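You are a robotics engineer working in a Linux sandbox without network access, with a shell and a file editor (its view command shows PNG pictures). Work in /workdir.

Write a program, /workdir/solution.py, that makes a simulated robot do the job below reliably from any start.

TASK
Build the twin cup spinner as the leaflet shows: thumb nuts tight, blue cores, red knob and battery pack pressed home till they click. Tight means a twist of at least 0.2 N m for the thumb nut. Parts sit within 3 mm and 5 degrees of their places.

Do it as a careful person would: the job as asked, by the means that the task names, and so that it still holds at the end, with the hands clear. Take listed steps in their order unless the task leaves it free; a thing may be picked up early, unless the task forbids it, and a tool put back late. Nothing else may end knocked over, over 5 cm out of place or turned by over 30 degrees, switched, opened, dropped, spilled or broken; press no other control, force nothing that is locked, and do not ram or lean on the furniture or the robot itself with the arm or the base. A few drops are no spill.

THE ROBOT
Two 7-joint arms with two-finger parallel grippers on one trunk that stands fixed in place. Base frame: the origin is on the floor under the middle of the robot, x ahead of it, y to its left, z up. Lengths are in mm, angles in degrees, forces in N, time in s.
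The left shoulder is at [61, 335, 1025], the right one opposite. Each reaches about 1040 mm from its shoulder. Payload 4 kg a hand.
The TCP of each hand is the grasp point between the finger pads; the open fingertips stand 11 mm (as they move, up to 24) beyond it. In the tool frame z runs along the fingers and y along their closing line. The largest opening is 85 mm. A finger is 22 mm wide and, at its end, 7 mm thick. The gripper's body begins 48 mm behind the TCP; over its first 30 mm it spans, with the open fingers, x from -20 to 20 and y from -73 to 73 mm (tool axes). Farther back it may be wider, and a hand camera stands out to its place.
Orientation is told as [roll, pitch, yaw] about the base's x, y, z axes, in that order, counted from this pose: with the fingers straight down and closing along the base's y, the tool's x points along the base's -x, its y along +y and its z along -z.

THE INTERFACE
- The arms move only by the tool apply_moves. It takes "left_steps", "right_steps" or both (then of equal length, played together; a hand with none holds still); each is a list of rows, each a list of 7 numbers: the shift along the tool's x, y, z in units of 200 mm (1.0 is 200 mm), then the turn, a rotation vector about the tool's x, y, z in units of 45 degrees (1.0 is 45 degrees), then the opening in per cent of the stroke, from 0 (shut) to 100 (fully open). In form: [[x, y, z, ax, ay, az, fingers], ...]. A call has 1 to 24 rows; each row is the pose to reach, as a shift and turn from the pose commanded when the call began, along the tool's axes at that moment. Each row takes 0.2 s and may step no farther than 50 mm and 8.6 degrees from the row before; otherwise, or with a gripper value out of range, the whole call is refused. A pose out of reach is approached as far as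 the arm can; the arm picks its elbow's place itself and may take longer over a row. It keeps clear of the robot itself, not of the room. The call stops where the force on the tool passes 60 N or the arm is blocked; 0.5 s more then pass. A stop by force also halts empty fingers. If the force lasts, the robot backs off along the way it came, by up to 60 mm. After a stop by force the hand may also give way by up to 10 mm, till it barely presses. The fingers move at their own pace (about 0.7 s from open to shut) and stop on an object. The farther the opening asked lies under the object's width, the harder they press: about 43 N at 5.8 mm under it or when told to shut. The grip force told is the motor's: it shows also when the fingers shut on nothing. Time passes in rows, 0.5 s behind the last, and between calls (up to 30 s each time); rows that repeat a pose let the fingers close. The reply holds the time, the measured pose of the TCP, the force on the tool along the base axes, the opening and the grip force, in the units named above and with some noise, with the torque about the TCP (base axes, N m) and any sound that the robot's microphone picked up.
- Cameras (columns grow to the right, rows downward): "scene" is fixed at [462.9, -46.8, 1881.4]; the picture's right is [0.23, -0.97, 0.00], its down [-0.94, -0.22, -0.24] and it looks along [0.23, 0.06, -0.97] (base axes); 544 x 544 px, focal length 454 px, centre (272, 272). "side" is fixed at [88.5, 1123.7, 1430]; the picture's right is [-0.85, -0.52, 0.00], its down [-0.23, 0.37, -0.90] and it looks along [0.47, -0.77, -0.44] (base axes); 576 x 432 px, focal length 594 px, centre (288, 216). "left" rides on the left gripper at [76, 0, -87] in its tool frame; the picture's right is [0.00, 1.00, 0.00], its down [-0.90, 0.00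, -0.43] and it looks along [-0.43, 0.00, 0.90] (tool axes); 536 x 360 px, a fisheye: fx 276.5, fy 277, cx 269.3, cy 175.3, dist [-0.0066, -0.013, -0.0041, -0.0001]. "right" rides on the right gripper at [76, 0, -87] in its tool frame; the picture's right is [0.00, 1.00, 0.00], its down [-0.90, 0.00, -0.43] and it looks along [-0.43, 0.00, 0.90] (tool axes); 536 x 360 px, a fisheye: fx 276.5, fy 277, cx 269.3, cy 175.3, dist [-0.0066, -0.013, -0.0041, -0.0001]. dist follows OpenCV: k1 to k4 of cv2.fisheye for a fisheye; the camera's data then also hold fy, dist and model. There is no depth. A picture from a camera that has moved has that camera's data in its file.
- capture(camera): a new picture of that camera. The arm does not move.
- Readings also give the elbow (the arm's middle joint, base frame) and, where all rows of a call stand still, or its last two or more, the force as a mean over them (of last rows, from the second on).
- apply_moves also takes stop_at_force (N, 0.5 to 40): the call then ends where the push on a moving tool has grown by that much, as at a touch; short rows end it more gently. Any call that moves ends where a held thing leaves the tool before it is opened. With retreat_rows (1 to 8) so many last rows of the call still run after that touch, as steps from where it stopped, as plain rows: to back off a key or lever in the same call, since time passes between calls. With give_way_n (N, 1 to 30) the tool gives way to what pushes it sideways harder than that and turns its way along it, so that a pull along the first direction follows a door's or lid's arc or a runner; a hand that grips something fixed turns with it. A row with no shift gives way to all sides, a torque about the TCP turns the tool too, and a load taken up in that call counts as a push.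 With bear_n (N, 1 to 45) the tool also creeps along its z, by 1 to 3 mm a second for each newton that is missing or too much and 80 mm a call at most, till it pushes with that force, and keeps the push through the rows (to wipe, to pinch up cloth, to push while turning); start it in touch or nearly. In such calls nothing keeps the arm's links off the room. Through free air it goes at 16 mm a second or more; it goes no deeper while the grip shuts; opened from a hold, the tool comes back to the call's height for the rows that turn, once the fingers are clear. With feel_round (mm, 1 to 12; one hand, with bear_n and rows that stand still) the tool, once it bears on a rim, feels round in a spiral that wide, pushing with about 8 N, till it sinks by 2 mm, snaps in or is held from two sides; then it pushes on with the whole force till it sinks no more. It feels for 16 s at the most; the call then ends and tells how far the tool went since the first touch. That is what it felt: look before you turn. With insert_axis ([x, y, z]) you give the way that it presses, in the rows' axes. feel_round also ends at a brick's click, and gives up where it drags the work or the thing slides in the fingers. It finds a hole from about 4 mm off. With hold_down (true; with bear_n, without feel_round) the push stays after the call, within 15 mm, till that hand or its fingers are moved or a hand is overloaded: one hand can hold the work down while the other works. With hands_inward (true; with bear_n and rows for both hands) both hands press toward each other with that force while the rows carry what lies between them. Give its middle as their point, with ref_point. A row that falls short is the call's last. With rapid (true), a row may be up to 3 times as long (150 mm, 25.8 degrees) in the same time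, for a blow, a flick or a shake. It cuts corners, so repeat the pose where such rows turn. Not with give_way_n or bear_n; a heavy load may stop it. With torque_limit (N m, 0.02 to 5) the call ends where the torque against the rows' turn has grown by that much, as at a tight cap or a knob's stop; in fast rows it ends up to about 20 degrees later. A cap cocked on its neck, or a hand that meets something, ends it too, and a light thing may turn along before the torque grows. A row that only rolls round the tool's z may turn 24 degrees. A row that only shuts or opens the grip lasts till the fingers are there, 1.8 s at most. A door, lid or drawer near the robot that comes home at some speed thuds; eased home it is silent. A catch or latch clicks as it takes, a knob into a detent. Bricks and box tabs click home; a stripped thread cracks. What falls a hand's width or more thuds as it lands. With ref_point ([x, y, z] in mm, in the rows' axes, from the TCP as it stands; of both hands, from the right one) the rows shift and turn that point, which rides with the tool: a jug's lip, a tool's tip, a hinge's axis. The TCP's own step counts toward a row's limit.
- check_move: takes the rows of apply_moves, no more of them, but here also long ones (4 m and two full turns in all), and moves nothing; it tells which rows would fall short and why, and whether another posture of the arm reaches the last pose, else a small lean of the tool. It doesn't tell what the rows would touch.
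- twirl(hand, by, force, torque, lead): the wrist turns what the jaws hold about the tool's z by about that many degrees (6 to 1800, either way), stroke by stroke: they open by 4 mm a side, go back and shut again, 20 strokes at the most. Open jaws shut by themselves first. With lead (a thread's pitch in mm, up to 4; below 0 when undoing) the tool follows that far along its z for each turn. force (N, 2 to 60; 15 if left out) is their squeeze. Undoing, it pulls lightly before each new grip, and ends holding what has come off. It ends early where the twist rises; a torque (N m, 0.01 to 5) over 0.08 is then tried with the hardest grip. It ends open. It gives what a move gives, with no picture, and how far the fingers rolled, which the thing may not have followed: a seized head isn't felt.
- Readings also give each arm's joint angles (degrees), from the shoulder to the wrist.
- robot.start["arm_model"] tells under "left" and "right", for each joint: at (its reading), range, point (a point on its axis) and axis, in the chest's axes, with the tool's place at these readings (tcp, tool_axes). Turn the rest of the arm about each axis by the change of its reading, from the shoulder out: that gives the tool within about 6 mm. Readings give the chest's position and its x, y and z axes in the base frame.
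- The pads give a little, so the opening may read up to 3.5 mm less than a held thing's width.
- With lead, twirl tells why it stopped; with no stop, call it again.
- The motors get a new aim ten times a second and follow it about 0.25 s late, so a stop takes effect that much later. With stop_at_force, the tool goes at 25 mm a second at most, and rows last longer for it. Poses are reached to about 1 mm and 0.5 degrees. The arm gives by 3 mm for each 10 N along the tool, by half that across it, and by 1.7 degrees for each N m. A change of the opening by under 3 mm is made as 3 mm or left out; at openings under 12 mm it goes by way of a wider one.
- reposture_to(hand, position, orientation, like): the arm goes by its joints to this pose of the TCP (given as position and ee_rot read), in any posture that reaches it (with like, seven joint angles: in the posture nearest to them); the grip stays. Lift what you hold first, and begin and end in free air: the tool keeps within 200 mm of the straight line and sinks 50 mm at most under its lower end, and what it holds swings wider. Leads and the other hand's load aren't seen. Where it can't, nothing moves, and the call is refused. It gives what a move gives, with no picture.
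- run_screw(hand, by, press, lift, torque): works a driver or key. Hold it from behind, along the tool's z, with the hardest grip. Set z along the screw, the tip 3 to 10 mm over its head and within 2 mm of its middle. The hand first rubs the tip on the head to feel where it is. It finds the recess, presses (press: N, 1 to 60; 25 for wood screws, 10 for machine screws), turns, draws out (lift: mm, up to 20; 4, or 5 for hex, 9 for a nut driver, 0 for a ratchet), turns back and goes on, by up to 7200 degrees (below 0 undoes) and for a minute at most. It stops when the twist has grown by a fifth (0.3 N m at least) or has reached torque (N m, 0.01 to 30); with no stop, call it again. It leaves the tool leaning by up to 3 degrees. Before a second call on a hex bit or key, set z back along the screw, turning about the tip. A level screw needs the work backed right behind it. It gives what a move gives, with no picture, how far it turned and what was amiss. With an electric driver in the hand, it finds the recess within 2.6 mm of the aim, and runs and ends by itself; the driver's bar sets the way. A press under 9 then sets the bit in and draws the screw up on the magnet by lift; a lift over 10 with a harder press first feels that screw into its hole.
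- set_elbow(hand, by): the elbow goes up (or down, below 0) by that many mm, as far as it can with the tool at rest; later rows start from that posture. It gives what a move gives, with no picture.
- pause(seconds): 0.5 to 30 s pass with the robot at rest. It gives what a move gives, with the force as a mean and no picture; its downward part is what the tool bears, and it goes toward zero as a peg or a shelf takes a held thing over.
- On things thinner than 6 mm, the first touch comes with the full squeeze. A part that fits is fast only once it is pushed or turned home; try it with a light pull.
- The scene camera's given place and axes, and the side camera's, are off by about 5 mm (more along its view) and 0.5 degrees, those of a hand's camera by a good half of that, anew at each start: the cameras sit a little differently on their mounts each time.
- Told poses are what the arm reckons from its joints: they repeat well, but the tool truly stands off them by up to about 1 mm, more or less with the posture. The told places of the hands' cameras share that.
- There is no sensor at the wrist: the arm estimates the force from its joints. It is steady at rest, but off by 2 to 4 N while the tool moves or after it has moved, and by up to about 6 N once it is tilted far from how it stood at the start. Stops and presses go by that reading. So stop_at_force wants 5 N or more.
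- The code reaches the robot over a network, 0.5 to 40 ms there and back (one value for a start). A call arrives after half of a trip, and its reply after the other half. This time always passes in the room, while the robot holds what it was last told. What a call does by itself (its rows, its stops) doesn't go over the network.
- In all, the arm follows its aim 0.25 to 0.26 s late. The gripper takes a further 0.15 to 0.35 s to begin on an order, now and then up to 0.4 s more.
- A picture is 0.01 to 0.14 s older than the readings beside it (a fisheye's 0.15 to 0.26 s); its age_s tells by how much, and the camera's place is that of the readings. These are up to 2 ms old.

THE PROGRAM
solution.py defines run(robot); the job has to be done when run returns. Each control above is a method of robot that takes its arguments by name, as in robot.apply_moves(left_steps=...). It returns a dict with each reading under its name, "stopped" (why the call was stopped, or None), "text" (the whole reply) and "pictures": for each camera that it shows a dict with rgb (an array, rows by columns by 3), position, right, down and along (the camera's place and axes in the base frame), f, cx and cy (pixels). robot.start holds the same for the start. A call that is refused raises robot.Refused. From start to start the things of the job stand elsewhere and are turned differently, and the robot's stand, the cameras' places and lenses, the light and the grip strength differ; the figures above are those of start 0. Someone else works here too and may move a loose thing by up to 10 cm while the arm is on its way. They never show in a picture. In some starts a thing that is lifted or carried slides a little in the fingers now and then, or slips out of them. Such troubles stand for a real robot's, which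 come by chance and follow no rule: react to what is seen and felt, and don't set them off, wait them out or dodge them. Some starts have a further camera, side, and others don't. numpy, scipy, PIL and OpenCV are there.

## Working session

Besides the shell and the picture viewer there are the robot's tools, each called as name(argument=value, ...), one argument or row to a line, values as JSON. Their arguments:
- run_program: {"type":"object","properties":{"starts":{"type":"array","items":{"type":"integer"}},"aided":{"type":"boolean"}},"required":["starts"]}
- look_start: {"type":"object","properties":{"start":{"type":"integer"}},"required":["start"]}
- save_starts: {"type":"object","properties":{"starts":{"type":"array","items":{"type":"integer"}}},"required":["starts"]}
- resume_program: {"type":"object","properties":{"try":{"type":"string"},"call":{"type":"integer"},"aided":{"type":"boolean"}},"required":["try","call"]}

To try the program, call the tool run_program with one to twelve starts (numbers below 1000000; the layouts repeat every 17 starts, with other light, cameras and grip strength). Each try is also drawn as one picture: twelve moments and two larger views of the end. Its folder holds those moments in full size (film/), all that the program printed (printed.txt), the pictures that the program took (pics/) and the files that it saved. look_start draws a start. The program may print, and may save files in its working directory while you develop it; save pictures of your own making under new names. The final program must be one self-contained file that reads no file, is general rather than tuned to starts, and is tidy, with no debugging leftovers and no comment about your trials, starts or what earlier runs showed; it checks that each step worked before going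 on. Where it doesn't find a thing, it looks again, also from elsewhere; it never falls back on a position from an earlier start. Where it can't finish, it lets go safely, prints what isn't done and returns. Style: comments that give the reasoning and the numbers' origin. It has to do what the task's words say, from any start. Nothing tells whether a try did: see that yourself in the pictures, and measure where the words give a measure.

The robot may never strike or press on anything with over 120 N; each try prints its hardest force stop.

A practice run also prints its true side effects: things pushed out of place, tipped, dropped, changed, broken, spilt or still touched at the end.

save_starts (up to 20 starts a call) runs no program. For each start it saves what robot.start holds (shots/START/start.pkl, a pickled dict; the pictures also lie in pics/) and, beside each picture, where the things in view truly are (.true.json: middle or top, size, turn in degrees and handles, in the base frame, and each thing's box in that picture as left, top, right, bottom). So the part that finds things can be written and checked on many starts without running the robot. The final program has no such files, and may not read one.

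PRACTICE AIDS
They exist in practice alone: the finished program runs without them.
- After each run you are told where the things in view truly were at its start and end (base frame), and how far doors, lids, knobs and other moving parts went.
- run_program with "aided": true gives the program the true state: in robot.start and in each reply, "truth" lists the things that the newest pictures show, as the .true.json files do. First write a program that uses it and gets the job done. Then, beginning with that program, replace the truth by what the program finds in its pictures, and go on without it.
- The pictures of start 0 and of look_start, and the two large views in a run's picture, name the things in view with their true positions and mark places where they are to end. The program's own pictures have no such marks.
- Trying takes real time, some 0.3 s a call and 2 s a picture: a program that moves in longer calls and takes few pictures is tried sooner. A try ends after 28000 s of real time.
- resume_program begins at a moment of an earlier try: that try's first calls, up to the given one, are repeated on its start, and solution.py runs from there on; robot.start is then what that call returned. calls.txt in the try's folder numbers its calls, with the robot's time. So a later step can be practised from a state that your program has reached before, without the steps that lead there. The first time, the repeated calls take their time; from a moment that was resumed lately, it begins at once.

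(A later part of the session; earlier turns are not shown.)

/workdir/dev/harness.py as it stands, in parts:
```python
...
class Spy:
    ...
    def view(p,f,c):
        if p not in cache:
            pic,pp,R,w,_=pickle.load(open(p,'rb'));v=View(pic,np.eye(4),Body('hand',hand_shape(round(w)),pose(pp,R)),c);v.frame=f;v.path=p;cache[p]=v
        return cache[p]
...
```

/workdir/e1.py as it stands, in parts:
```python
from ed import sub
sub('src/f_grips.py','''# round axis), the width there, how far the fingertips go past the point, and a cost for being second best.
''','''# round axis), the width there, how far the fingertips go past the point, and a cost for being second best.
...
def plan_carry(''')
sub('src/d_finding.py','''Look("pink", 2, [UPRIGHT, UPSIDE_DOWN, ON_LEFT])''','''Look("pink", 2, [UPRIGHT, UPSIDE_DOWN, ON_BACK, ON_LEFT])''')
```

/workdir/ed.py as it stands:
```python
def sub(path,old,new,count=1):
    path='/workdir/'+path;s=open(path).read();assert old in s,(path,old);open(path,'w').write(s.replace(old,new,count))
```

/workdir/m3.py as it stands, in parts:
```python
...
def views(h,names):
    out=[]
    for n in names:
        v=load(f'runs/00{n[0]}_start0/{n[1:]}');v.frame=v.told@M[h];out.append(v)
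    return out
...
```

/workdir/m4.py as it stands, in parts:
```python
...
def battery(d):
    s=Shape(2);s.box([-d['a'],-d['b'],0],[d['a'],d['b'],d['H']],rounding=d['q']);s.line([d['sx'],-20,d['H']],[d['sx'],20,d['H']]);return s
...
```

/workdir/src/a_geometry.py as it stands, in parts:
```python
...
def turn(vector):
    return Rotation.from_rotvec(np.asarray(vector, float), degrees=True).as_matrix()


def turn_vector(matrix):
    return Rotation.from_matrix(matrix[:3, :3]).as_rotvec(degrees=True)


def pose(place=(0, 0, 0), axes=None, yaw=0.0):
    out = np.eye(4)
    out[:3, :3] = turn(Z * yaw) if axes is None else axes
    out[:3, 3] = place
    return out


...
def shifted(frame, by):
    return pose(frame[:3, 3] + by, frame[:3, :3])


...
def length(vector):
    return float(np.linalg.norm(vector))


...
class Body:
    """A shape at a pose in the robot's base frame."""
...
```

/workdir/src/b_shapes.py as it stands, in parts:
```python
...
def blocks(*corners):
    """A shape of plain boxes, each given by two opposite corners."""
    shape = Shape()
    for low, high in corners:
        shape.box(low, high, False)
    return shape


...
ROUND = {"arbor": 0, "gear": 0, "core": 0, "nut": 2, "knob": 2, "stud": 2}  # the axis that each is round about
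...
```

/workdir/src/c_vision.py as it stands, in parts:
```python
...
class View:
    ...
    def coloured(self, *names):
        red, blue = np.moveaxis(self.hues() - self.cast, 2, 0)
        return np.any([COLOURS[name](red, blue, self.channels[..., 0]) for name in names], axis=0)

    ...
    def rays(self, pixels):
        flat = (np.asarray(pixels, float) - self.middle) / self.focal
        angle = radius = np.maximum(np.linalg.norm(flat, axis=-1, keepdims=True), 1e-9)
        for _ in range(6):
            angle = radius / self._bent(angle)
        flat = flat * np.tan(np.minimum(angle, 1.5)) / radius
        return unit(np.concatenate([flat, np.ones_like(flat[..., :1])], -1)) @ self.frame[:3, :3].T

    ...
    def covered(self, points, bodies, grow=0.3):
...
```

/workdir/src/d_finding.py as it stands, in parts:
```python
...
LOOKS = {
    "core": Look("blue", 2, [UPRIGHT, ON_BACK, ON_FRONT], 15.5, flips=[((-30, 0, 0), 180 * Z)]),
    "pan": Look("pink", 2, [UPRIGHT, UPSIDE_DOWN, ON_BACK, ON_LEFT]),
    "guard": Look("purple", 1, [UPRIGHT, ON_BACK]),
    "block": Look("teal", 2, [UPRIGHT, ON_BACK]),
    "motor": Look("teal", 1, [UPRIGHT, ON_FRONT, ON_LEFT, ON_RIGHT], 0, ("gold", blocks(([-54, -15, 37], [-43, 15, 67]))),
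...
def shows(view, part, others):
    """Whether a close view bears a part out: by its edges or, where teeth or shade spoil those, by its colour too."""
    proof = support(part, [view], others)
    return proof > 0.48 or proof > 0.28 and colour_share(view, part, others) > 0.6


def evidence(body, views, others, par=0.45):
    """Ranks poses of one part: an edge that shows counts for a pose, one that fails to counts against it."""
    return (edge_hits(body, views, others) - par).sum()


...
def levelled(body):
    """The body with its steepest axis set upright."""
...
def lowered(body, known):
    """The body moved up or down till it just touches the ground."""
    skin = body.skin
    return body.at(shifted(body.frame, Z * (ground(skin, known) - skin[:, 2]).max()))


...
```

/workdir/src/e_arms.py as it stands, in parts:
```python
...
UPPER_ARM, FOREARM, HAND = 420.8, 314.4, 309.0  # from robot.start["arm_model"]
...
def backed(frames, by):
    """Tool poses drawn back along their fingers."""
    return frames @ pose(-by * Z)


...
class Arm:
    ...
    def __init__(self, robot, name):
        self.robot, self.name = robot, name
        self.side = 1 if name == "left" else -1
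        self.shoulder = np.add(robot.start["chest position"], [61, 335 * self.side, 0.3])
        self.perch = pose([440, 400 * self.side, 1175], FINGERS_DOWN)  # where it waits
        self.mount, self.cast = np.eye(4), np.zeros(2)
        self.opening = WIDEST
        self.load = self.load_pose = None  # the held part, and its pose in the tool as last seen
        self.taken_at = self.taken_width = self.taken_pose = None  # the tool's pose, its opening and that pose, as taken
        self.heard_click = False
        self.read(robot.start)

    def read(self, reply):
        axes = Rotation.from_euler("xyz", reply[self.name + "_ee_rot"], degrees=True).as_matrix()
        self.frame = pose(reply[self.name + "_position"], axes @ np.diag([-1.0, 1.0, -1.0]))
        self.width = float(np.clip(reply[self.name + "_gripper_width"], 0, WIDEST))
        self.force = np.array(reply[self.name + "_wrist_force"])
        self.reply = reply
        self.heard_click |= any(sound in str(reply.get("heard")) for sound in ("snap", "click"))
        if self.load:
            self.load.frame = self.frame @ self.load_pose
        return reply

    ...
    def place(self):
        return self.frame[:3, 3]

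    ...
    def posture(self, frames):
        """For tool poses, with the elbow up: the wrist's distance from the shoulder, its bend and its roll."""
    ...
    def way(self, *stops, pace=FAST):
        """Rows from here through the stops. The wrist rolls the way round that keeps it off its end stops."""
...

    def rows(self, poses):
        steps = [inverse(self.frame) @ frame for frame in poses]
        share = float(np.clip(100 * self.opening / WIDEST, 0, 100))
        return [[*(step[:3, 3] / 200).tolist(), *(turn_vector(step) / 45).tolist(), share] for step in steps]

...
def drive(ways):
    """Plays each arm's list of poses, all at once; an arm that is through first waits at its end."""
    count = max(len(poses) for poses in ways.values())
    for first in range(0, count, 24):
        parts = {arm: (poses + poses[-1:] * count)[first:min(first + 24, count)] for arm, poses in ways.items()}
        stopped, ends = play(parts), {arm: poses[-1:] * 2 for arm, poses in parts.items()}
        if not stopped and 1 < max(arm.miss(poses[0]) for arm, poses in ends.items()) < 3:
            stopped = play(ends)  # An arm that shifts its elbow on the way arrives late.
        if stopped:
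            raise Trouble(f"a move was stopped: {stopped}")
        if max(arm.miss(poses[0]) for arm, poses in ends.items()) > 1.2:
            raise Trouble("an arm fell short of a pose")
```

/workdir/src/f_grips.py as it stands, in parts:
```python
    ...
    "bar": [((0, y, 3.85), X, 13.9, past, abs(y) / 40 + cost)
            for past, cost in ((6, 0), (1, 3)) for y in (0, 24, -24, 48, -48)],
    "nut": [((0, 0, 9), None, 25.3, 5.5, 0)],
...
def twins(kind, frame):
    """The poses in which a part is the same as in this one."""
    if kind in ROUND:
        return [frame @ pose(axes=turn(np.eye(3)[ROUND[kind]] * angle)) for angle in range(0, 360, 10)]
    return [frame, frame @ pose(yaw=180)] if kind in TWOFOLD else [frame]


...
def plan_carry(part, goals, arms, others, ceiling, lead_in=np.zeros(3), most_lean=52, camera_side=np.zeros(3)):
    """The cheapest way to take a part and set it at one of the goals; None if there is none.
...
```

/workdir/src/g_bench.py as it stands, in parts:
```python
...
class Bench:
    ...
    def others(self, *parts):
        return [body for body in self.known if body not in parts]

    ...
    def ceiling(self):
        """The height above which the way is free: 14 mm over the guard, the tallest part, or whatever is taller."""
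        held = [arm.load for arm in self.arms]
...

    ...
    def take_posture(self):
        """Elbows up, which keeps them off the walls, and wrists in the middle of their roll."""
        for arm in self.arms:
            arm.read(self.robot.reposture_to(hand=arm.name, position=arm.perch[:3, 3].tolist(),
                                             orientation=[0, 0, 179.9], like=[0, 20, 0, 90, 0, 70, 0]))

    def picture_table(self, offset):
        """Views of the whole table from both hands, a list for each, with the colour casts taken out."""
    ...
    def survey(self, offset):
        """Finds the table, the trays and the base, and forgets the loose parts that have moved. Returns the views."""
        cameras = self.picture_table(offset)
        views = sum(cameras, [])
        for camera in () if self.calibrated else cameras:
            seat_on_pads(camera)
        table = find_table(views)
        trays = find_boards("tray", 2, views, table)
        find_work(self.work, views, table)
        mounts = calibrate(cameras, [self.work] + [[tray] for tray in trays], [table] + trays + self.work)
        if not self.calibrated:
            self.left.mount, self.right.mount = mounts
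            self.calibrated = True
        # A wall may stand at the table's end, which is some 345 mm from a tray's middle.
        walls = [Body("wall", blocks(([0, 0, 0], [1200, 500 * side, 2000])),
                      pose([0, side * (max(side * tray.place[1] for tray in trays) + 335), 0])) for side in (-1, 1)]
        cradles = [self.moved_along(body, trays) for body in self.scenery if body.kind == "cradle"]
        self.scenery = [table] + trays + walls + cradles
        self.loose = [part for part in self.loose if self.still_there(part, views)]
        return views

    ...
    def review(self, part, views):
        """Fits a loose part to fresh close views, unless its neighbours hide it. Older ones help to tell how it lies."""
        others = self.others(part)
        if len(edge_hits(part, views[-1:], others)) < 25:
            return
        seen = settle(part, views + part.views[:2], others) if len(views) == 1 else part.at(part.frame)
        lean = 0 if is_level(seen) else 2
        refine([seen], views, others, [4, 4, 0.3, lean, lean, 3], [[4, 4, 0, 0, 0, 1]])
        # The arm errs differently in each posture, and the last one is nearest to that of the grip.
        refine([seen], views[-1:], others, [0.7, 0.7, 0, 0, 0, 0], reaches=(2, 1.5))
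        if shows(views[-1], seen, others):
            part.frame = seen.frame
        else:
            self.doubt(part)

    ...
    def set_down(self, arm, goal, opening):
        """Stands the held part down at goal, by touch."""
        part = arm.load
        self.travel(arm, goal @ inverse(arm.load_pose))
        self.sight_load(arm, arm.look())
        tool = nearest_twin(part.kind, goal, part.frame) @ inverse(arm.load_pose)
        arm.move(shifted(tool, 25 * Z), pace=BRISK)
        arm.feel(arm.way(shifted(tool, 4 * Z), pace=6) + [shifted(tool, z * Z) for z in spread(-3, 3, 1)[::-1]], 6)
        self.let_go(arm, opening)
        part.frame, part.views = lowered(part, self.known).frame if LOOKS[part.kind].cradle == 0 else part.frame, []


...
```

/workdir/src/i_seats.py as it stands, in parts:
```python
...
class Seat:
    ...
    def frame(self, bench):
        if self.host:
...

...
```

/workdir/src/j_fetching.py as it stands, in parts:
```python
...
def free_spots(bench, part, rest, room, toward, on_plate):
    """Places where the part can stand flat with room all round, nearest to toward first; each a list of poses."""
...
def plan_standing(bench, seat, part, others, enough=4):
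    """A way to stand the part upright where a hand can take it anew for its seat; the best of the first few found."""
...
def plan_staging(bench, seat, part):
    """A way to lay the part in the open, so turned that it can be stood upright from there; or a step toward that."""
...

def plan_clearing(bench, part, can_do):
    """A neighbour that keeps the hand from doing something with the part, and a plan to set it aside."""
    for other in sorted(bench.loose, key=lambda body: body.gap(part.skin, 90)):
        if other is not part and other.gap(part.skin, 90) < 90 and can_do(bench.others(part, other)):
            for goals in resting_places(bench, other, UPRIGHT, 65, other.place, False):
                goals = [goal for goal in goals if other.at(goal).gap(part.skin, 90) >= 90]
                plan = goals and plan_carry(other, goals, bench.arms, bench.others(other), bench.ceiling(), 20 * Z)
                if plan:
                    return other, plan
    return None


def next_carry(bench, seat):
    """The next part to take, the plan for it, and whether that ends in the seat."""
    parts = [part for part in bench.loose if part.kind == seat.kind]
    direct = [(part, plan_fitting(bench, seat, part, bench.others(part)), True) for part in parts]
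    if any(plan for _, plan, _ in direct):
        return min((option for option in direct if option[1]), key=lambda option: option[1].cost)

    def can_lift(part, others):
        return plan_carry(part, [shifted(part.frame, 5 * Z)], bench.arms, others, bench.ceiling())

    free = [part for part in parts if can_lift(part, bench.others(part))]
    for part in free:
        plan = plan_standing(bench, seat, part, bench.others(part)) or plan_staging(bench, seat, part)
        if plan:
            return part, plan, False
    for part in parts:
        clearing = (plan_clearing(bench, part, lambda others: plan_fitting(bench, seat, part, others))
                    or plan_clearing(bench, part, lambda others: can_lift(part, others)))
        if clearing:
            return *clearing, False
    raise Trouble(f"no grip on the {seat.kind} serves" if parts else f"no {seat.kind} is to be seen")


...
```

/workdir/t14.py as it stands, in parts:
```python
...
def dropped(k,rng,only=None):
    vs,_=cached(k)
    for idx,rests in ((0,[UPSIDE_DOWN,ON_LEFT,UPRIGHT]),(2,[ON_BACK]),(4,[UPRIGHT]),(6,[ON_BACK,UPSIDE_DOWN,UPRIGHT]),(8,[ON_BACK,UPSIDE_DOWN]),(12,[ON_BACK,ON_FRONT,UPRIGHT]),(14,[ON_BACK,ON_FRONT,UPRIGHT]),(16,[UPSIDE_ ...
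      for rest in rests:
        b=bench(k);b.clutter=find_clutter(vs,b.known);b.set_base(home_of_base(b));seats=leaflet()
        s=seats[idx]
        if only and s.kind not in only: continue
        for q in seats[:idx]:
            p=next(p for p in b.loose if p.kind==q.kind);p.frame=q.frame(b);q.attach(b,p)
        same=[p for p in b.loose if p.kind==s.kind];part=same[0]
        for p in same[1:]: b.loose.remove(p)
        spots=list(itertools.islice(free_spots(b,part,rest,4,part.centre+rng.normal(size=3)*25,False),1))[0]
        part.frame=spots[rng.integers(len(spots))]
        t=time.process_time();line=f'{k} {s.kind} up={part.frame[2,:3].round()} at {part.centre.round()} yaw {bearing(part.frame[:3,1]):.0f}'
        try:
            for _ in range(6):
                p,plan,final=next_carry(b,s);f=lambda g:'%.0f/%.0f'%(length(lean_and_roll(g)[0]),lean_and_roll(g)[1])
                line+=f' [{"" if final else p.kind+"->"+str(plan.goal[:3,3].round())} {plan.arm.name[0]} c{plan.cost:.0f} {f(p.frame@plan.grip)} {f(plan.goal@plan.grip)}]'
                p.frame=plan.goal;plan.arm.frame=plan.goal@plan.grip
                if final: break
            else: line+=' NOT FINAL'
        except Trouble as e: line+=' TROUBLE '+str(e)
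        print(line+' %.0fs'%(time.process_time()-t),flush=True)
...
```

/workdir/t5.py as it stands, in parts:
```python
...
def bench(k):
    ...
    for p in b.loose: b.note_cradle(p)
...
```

View /workdir/v/a.png

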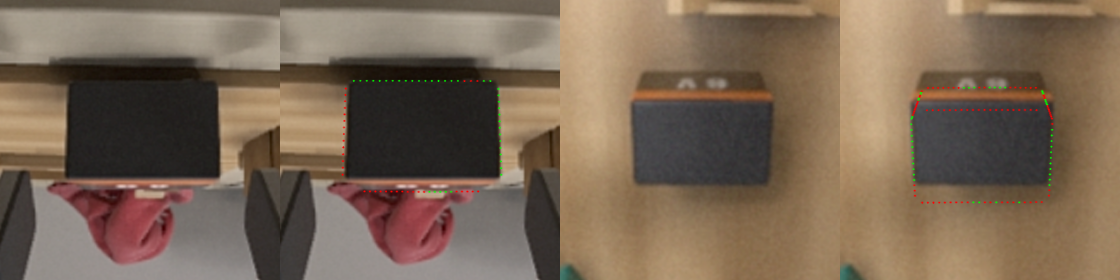

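```bash
cd /workdir && for r in 24 25 26; do echo == $r; awk '/DEV DROP/{k=$3; print; on=1} on&&$1==k&&/^   /{print} on&&/^review/&&!p[$2 NR%1]++{ } on&&/SETBACK/&&!/dev drop/{print} on&&/stop=6/{print} on&&/=== STATE [0-9]/{print; on=0}' runs/034_start$r/log.txt | cut -c1-130 | head -40; done
```

```text
== 24
DEV DROP pan [653.8 231.1 898.9]
  #61 t130 24 l stop=6 661.5 289.9 794.3 | -0.3 0.2 -173.2 F -0.4 0.4 0.4 w 0.0 stopped in row 24 (left hand): FORCE; 
   pan [639.77 467.72 747.62] y-83.3 t0.0 
   pan [647.88 270.44 755.26] y-82.3 t8.5
=== STATE 0 call 117 t 215 real 363
DEV DROP nut [608.9 307.2 897.2]
   nut [583.29 424.53 747.86] y-166.3 t0.0 
   nut [575.71 484.23 747.62] y-88.0 t0.0 
   nut [730.31 419.71 747.8 ] y-96.1 t0.0 
   nut [635.39 290.41 760.66] y88.7 t90.0
=== STATE 8 call 403 t 751 real 1367
DEV DROP gear [635.2 -74.5 910.4]
   gear [ 627.68 -191.03  795.43] y-89.9 t0.0 
   gear [ 680.31 -164.89  771.81] y-169.0 t90.0
=== STATE 12 call 641 t 1526 real 2959
DEV DROP battery [ 656.5 -118.8  905.3]
   battery [ 723.73 -126.71  769.51] y135.5 t89.9
--- SETBACK an arm fell short of a pose @ build fit_part fetch fetch take travel drive
   battery [ 723.65 -126.75  769.42] y135.7 t89.8
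--- SETBACK a move was stopped: stopped in row 4 (right hand): the arm was blocked (upper arm on something outside); the commanded
   battery [ 723.47 -126.44  769.39] y135.3 t89.9
--- SETBACK the battery is not where it was seen @ build fit_part fetch fetch take review doubt
   battery [ 695.67 -154.69  769.43] y136.7 t90.5
  #911 t2013 11 l stop=6 732.1 -73.9 776.0 | 0.5 -40.4 -90.3 F -2.8 -0.4 2.2 w 40.0 
  #932 t2059 11 l stop=6 708.2 -129.3 781.5 | 0.0 47.4 89.7 F -1.4 1.4 1.7 w 31.8 
--- SETBACK the battery did not click @ build fit_part press_home
--- SETBACK the battery did not click @ build fit_part press_home
  #1004 t2181 23 l stop=6 533.3 -53.6 800.5 | -0.2 0.4 91.5 F 0.3 2.7 -0.5 w 48.1 stopped in row 23 (left hand): FORCE; 
--- SETBACK the battery is not seen in its place @ build fit_part take_in_place take locate measure
== 25
DEV DROP block [ 733.1 -172.9  928. ]
   block [ 763.74 -174.81  747.92] y90.0 t0.0 
   block [ 763.73 -174.74  747.93] y90.0 t0.0
--- SETBACK no grip on the block serves @ build fit_part fetch fetch next_carry
   block [ 763.77 -174.29  748.34] y-90.0 t0.0 
   block [ 764.05 -170.86  808.85] y90.2 t0.2
=== STATE 2 call 184 t 338 real 609
DEV DROP bar [ 714.1 -220.8  893.5]
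   bar [ 763.34 -321.44  757.91] y89.9 t0.0 
   bar [ 736.8  -205.36  754.67] y21.9 t90.0
  #299 t513 11 r stop=6 755.9 -482.2 864.4 | 0.0 9.9 -149.7 F -1.1 -0.7 3.2 w 14.0 
=== STATE 6 call 321 t 542 real 1006
== 26
DEV DROP arbor [807.7 469.2 896.3]
   arbor [795.15 475.25 771.01] y-85.0 t0.0 
   arbor [828.1  437.46 759.57] y-83.8 t0.0 
=== STATE 4 call 201 t 332 real 570
DEV DROP nut [593.5 433.1 895.9]
   nut [717.47 468.6  748.02] y-154.7 t0.0 
   nut [554.96 381.07 745.36] y-29.7 t42.9 
   nut [561.68 589.35 745.19] y-21.6 t41.2 
   nut [611.47 438.63 747.89] y-115.6 t0.0
=== STATE 8 call 363 t 664 real 1244
DEV DROP motor [ 551.5 -236.2  937.4]
   motor [ 541.11 -218.97  764.85] y123.3 t50.5
=== STATE 17 call 713 t 1475 real 3046
DEV DROP guard [ 744.8 -316.8  982.8]
   guard [ 806.06 -300.14  744.66] y103.9 t2.6
=== STATE 19 call 798 t 1622 real 3381
```

```bash
cd /workdir && cat > e7.py <<'E'
from ed import sub
# elbow guard
sub('src/e_arms.py','''        self.mount, self.cast = np.eye(4), np.zeros(2)
''','''        self.wall = 560.0  # how far to its side a wall may stand; the survey tells better
        self.mount, self.cast = np.eye(4), np.zeros(2)
''')
sub('src/e_arms.py','''        self.force = np.array(reply[self.name + "_wrist_force"])
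        self.reply = reply
''','''        self.elbow_room = self.wall - self.side * reply[self.name + "_elbow"][1] - 50  # The arm is 100 mm thick.
''')
sub('src/e_arms.py','''    def rows(self, poses):''','''    def safe_rows(self, poses):
        """How many of the poses can follow in one call before the elbow might reach the wall.

        The arm lets its elbow drift sideways as the tool moves: by up to half of the wrist's way and a millimetre
        a degree, and faster when the wrist is nearly straight. An elbow that has come near the wall is raised first.
        """
        if self.elbow_room < 100:
            self.read(self.robot.set_elbow(hand=self.name, by=150))
        frames = np.array([self.frame] + poses)
        ways = np.linalg.norm(np.diff(backed(frames, HAND)[:, :3, 3], axis=0), axis=1)
        turns = [length(turn_vector(inverse(start) @ end)) for start, end in zip(frames, frames[1:])]
        drift = np.cumsum((0.45 * ways + turns) * np.maximum(45 / (self.posture(frames[1:])[1] + 1), 1))
        return max(int((drift < self.elbow_room).sum()), 2)

    def rows(self, poses):''')
sub('src/e_arms.py','''    count = max(len(poses) for poses in ways.values())
    for first in range(0, count, 24):
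        parts = {arm: (poses + poses[-1:] * count)[first:min(first + 24, count)] for arm, poses in ways.items()}
''','''    count = max(len(poses) for poses in ways.values())
    ways = {arm: poses + poses[-1:] * (count - len(poses)) for arm, poses in ways.items()}
    while any(ways.values()):
        count = min(arm.safe_rows(poses[:24]) for arm, poses in ways.items())
        parts, ways = ({arm: poses[cut] for arm, poses in ways.items()} for cut in (slice(count), slice(count, None)))
''')
sub('src/g_bench.py','''        walls = [Body("wall", blocks(([0, 0, 0], [1200, 500 * side, 2000])),
                      pose([0, side * (max(side * tray.place[1] for tray in trays) + 335), 0])) for side in (-1, 1)]
''','''        for arm in self.arms:
            arm.wall = max(arm.side * tray.place[1] for tray in trays) + 335
        walls = [Body("wall", blocks(([0, 0, 0], [1200, 500 * arm.side, 2000])), pose(Y * arm.side * arm.wall))
                 for arm in self.arms]
''')
# battery stripe
sub('src/g_bench.py','''        if shows(views[-1], seen, others):
            part.frame = seen.frame
''','''        if shows(views[-1], seen, others):
            part.frame = right_way_up(seen, views[-1]) if part.kind == "battery" else seen.frame
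''')
sub('src/d_finding.py','''def evidence(''','''def right_way_up(battery, view):
    """The battery's pose, turned over if its stripe clearly shows at the other end; its edges fit either way."""
    colour, stripe = LOOKS["battery"].mark
    ends = view.place + 1000 * view.rays(np.argwhere(view.coloured(colour))[:, ::-1])
    frames = battery.frame, battery.frame @ LOOKS["battery"].flips[0]
    here, there = (view.covered(ends, [Body("stripe", stripe, frame)]).sum() for frame in frames)
    return frames[1] if there > 3 * here + 30 else frames[0]


def evidence(''')
# bar on edge
sub('src/f_grips.py','''            for past, cost in ((6, 0), (1, 3)) for y in (0, 24, -24, 48, -48)],''','''            for past, cost in ((6, 0), (1, 3)) for y in (0, 24, -24, 48, -48)] + [((0, 0, 3.85), Z, 7.7, 2, 3)],''')
sub('src/j_fetching.py','''def plan_clearing(''','''def plan_tipping(bench, bar):
    """A bar on its edge can't be pinched by its sides. Let go at a slant of over 30 degrees, it falls flat."""
    for goals in itertools.islice(free_spots(bench, bar, turn(-43 * Y), 25, bar.place, False), 10):
        goals = [twin for goal in goals for twin in twins(bar.kind, shifted(goal, 5 * Z))]
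        plan = plan_carry(bar, goals, bench.arms, bench.others(bar), bench.ceiling(), 20 * Z)
        if plan:
            return plan
    return None


def plan_clearing(''')
sub('src/j_fetching.py','''        plan = plan_standing(bench, seat, part, bench.others(part)) or plan_staging(bench, seat, part)
''','''        if part.kind == "bar" and abs(part.frame[2, 2]) < 0.5:
            plan = plan_tipping(bench, part)
        else:
            plan = plan_standing(bench, seat, part, bench.others(part)) or plan_staging(bench, seat, part)
''')
sub('src/g_bench.py','''        part.frame, part.views = lowered(part, self.known).frame if LOOKS[part.kind].cradle == 0 else part.frame, []
''','''        part.views = []
        if ROUND.get(part.kind) != 0:  # Those that roll may have gone into a cradle.
            part.frame = lowered(levelled(part), self.known).frame
''')
E
PYTHONPATH=. python3 e7.py; grep -n "\.force\|\.reply" src/*.py dev/harness.py dev/job.py t5.py; export OMP_NUM_THREADS=1; sed -i 's/p.frame=plan.goal;plan.arm.frame/p.frame=plan.goal if final or p.kind!="bar" else lowered(levelled(p.at(plan.goal)),b.known).frame;plan.arm.frame/; s/(6,\[ON_BACK,UPSIDE_DOWN,UPRIGHT\])/(6,[ON_BACK,ON_BACK,ON_BACK])/' t14.py; (timeout 260 python3 t14.py 10 1 bar  > /tmp/a.txt &  timeout 260 python3 t14.py 8 2 bar > /tmp/b.txt; wait); cat /tmp/a.txt /tmp/b.txt
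```

```text
10 bar up=[1. 0. 0.] at [ 768. -168.  755.] yaw -90 [guard->[ 768. -348.  740.] r c1 10/-0 10/-0] [bar->[ 768. -285.  758.] r c14 25/90 52/11] [guard->[ 768. -420.  740.] r c1 10/-0 10/-0] [ r c6 10/-0 10/0] 8s
10 bar up=[1. 0. 0.] at [ 768. -252.  755.] yaw -0 [guard->[ 768. -384.  740.] r c1 10/-0 10/-0] [motor->[784. -24. 740.] r c3 20/57 20/0] [bar->[ 621. -408.  750.] r c10 15/-0 49/-97] [ r c7 5/90 5/0] 11s
10 bar up=[1. 0. 0.] at [ 768. -252.  755.] yaw -0 [guard->[ 768. -384.  740.] r c1 10/-0 10/-0] [motor->[784. -24. 740.] r c3 20/57 20/0] [bar->[ 621. -408.  750.] r c10 15/-0 49/-97] [ r c7 5/90 5/0] 11s
8 bar up=[1. 0. 0.] at [ 770. -348.  755.] yaw 180 [guard->[ 793. -480.  740.] r c1 15/-0 15/-0] [bar->[ 770. -381.  758.] r c9 5/-0 47/2] [ r c5 5/-0 5/0] 4s
8 bar up=[1. 0. 0.] at [ 805. -264.  755.] yaw 90 TROUBLE no grip on the bar serves 0s
8 bar up=[1. 0. 0.] at [ 770. -348.  755.] yaw 180 [guard->[ 793. -480.  740.] r c1 15/-0 15/-0] [bar->[ 770. -381.  758.] r c9 5/-0 47/2] [ r c5 5/-0 5/0] 4s
```

```bash
cd /workdir && ls && wc -l src/*.py && cat build.py
```

```text
all.sh
bak
build.py
c1.py
c2.py
crop.py
dev
dimfit.py
dims.py
dump.py
e1.py
e6
e7.py
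ed.py
ex
geo.py
k1.py
k2.py
k3.py
k4.py
k5.py
lg.sh
lib0.py
lib1.py
m1.pkl
m1.py
m2.py
m3.py
m4.py
m5.py
off.py
pics
q1.py
q2.py
rect.py
runs
sheet.py
shots
solution.py
src
start0
sv.py
sv2.py
t1.py
t10.py
t11.py
t12.py
t13.py
t14.py
t15.py
t16.py
t17.py
t18.py
t19.py
t2.py
t20.py
t21.py
t22.py
t23.py
t24.py
t25.py
t3.py
t4.py
t5.py
t6.py
t7.py
t8.py
t9.py
truth.py
tw.sh
v
   229 src/a_geometry.py
   151 src/b_shapes.py
   258 src/c_vision.py
   434 src/d_finding.py
   181 src/e_arms.py
   147 src/f_grips.py
   279 src/g_bench.py
   105 src/h_base.py
    99 src/i_seats.py
   149 src/j_fetching.py
   238 src/k_fitting.py
   134 src/z_run.py
  2404 total
# python3 build.py            -> final solution.py
# python3 build.py dev/x.py   -> sources + dev harness + that script (defines run)
import glob,sys
src=''.join(open(f).read() for f in sorted(glob.glob('/workdir/src/[a-z]_*.py')))
if len(sys.argv)>1:
    src+='\n\n'+open('/workdir/dev/harness.py').read()+'\nARGS=%r\n'%sys.argv[2:]+open(sys.argv[1]).read()
compile(src,'solution.py','exec');open('/workdir/solution.py','w').write(src);print(len(src.splitlines()),'lines')
```

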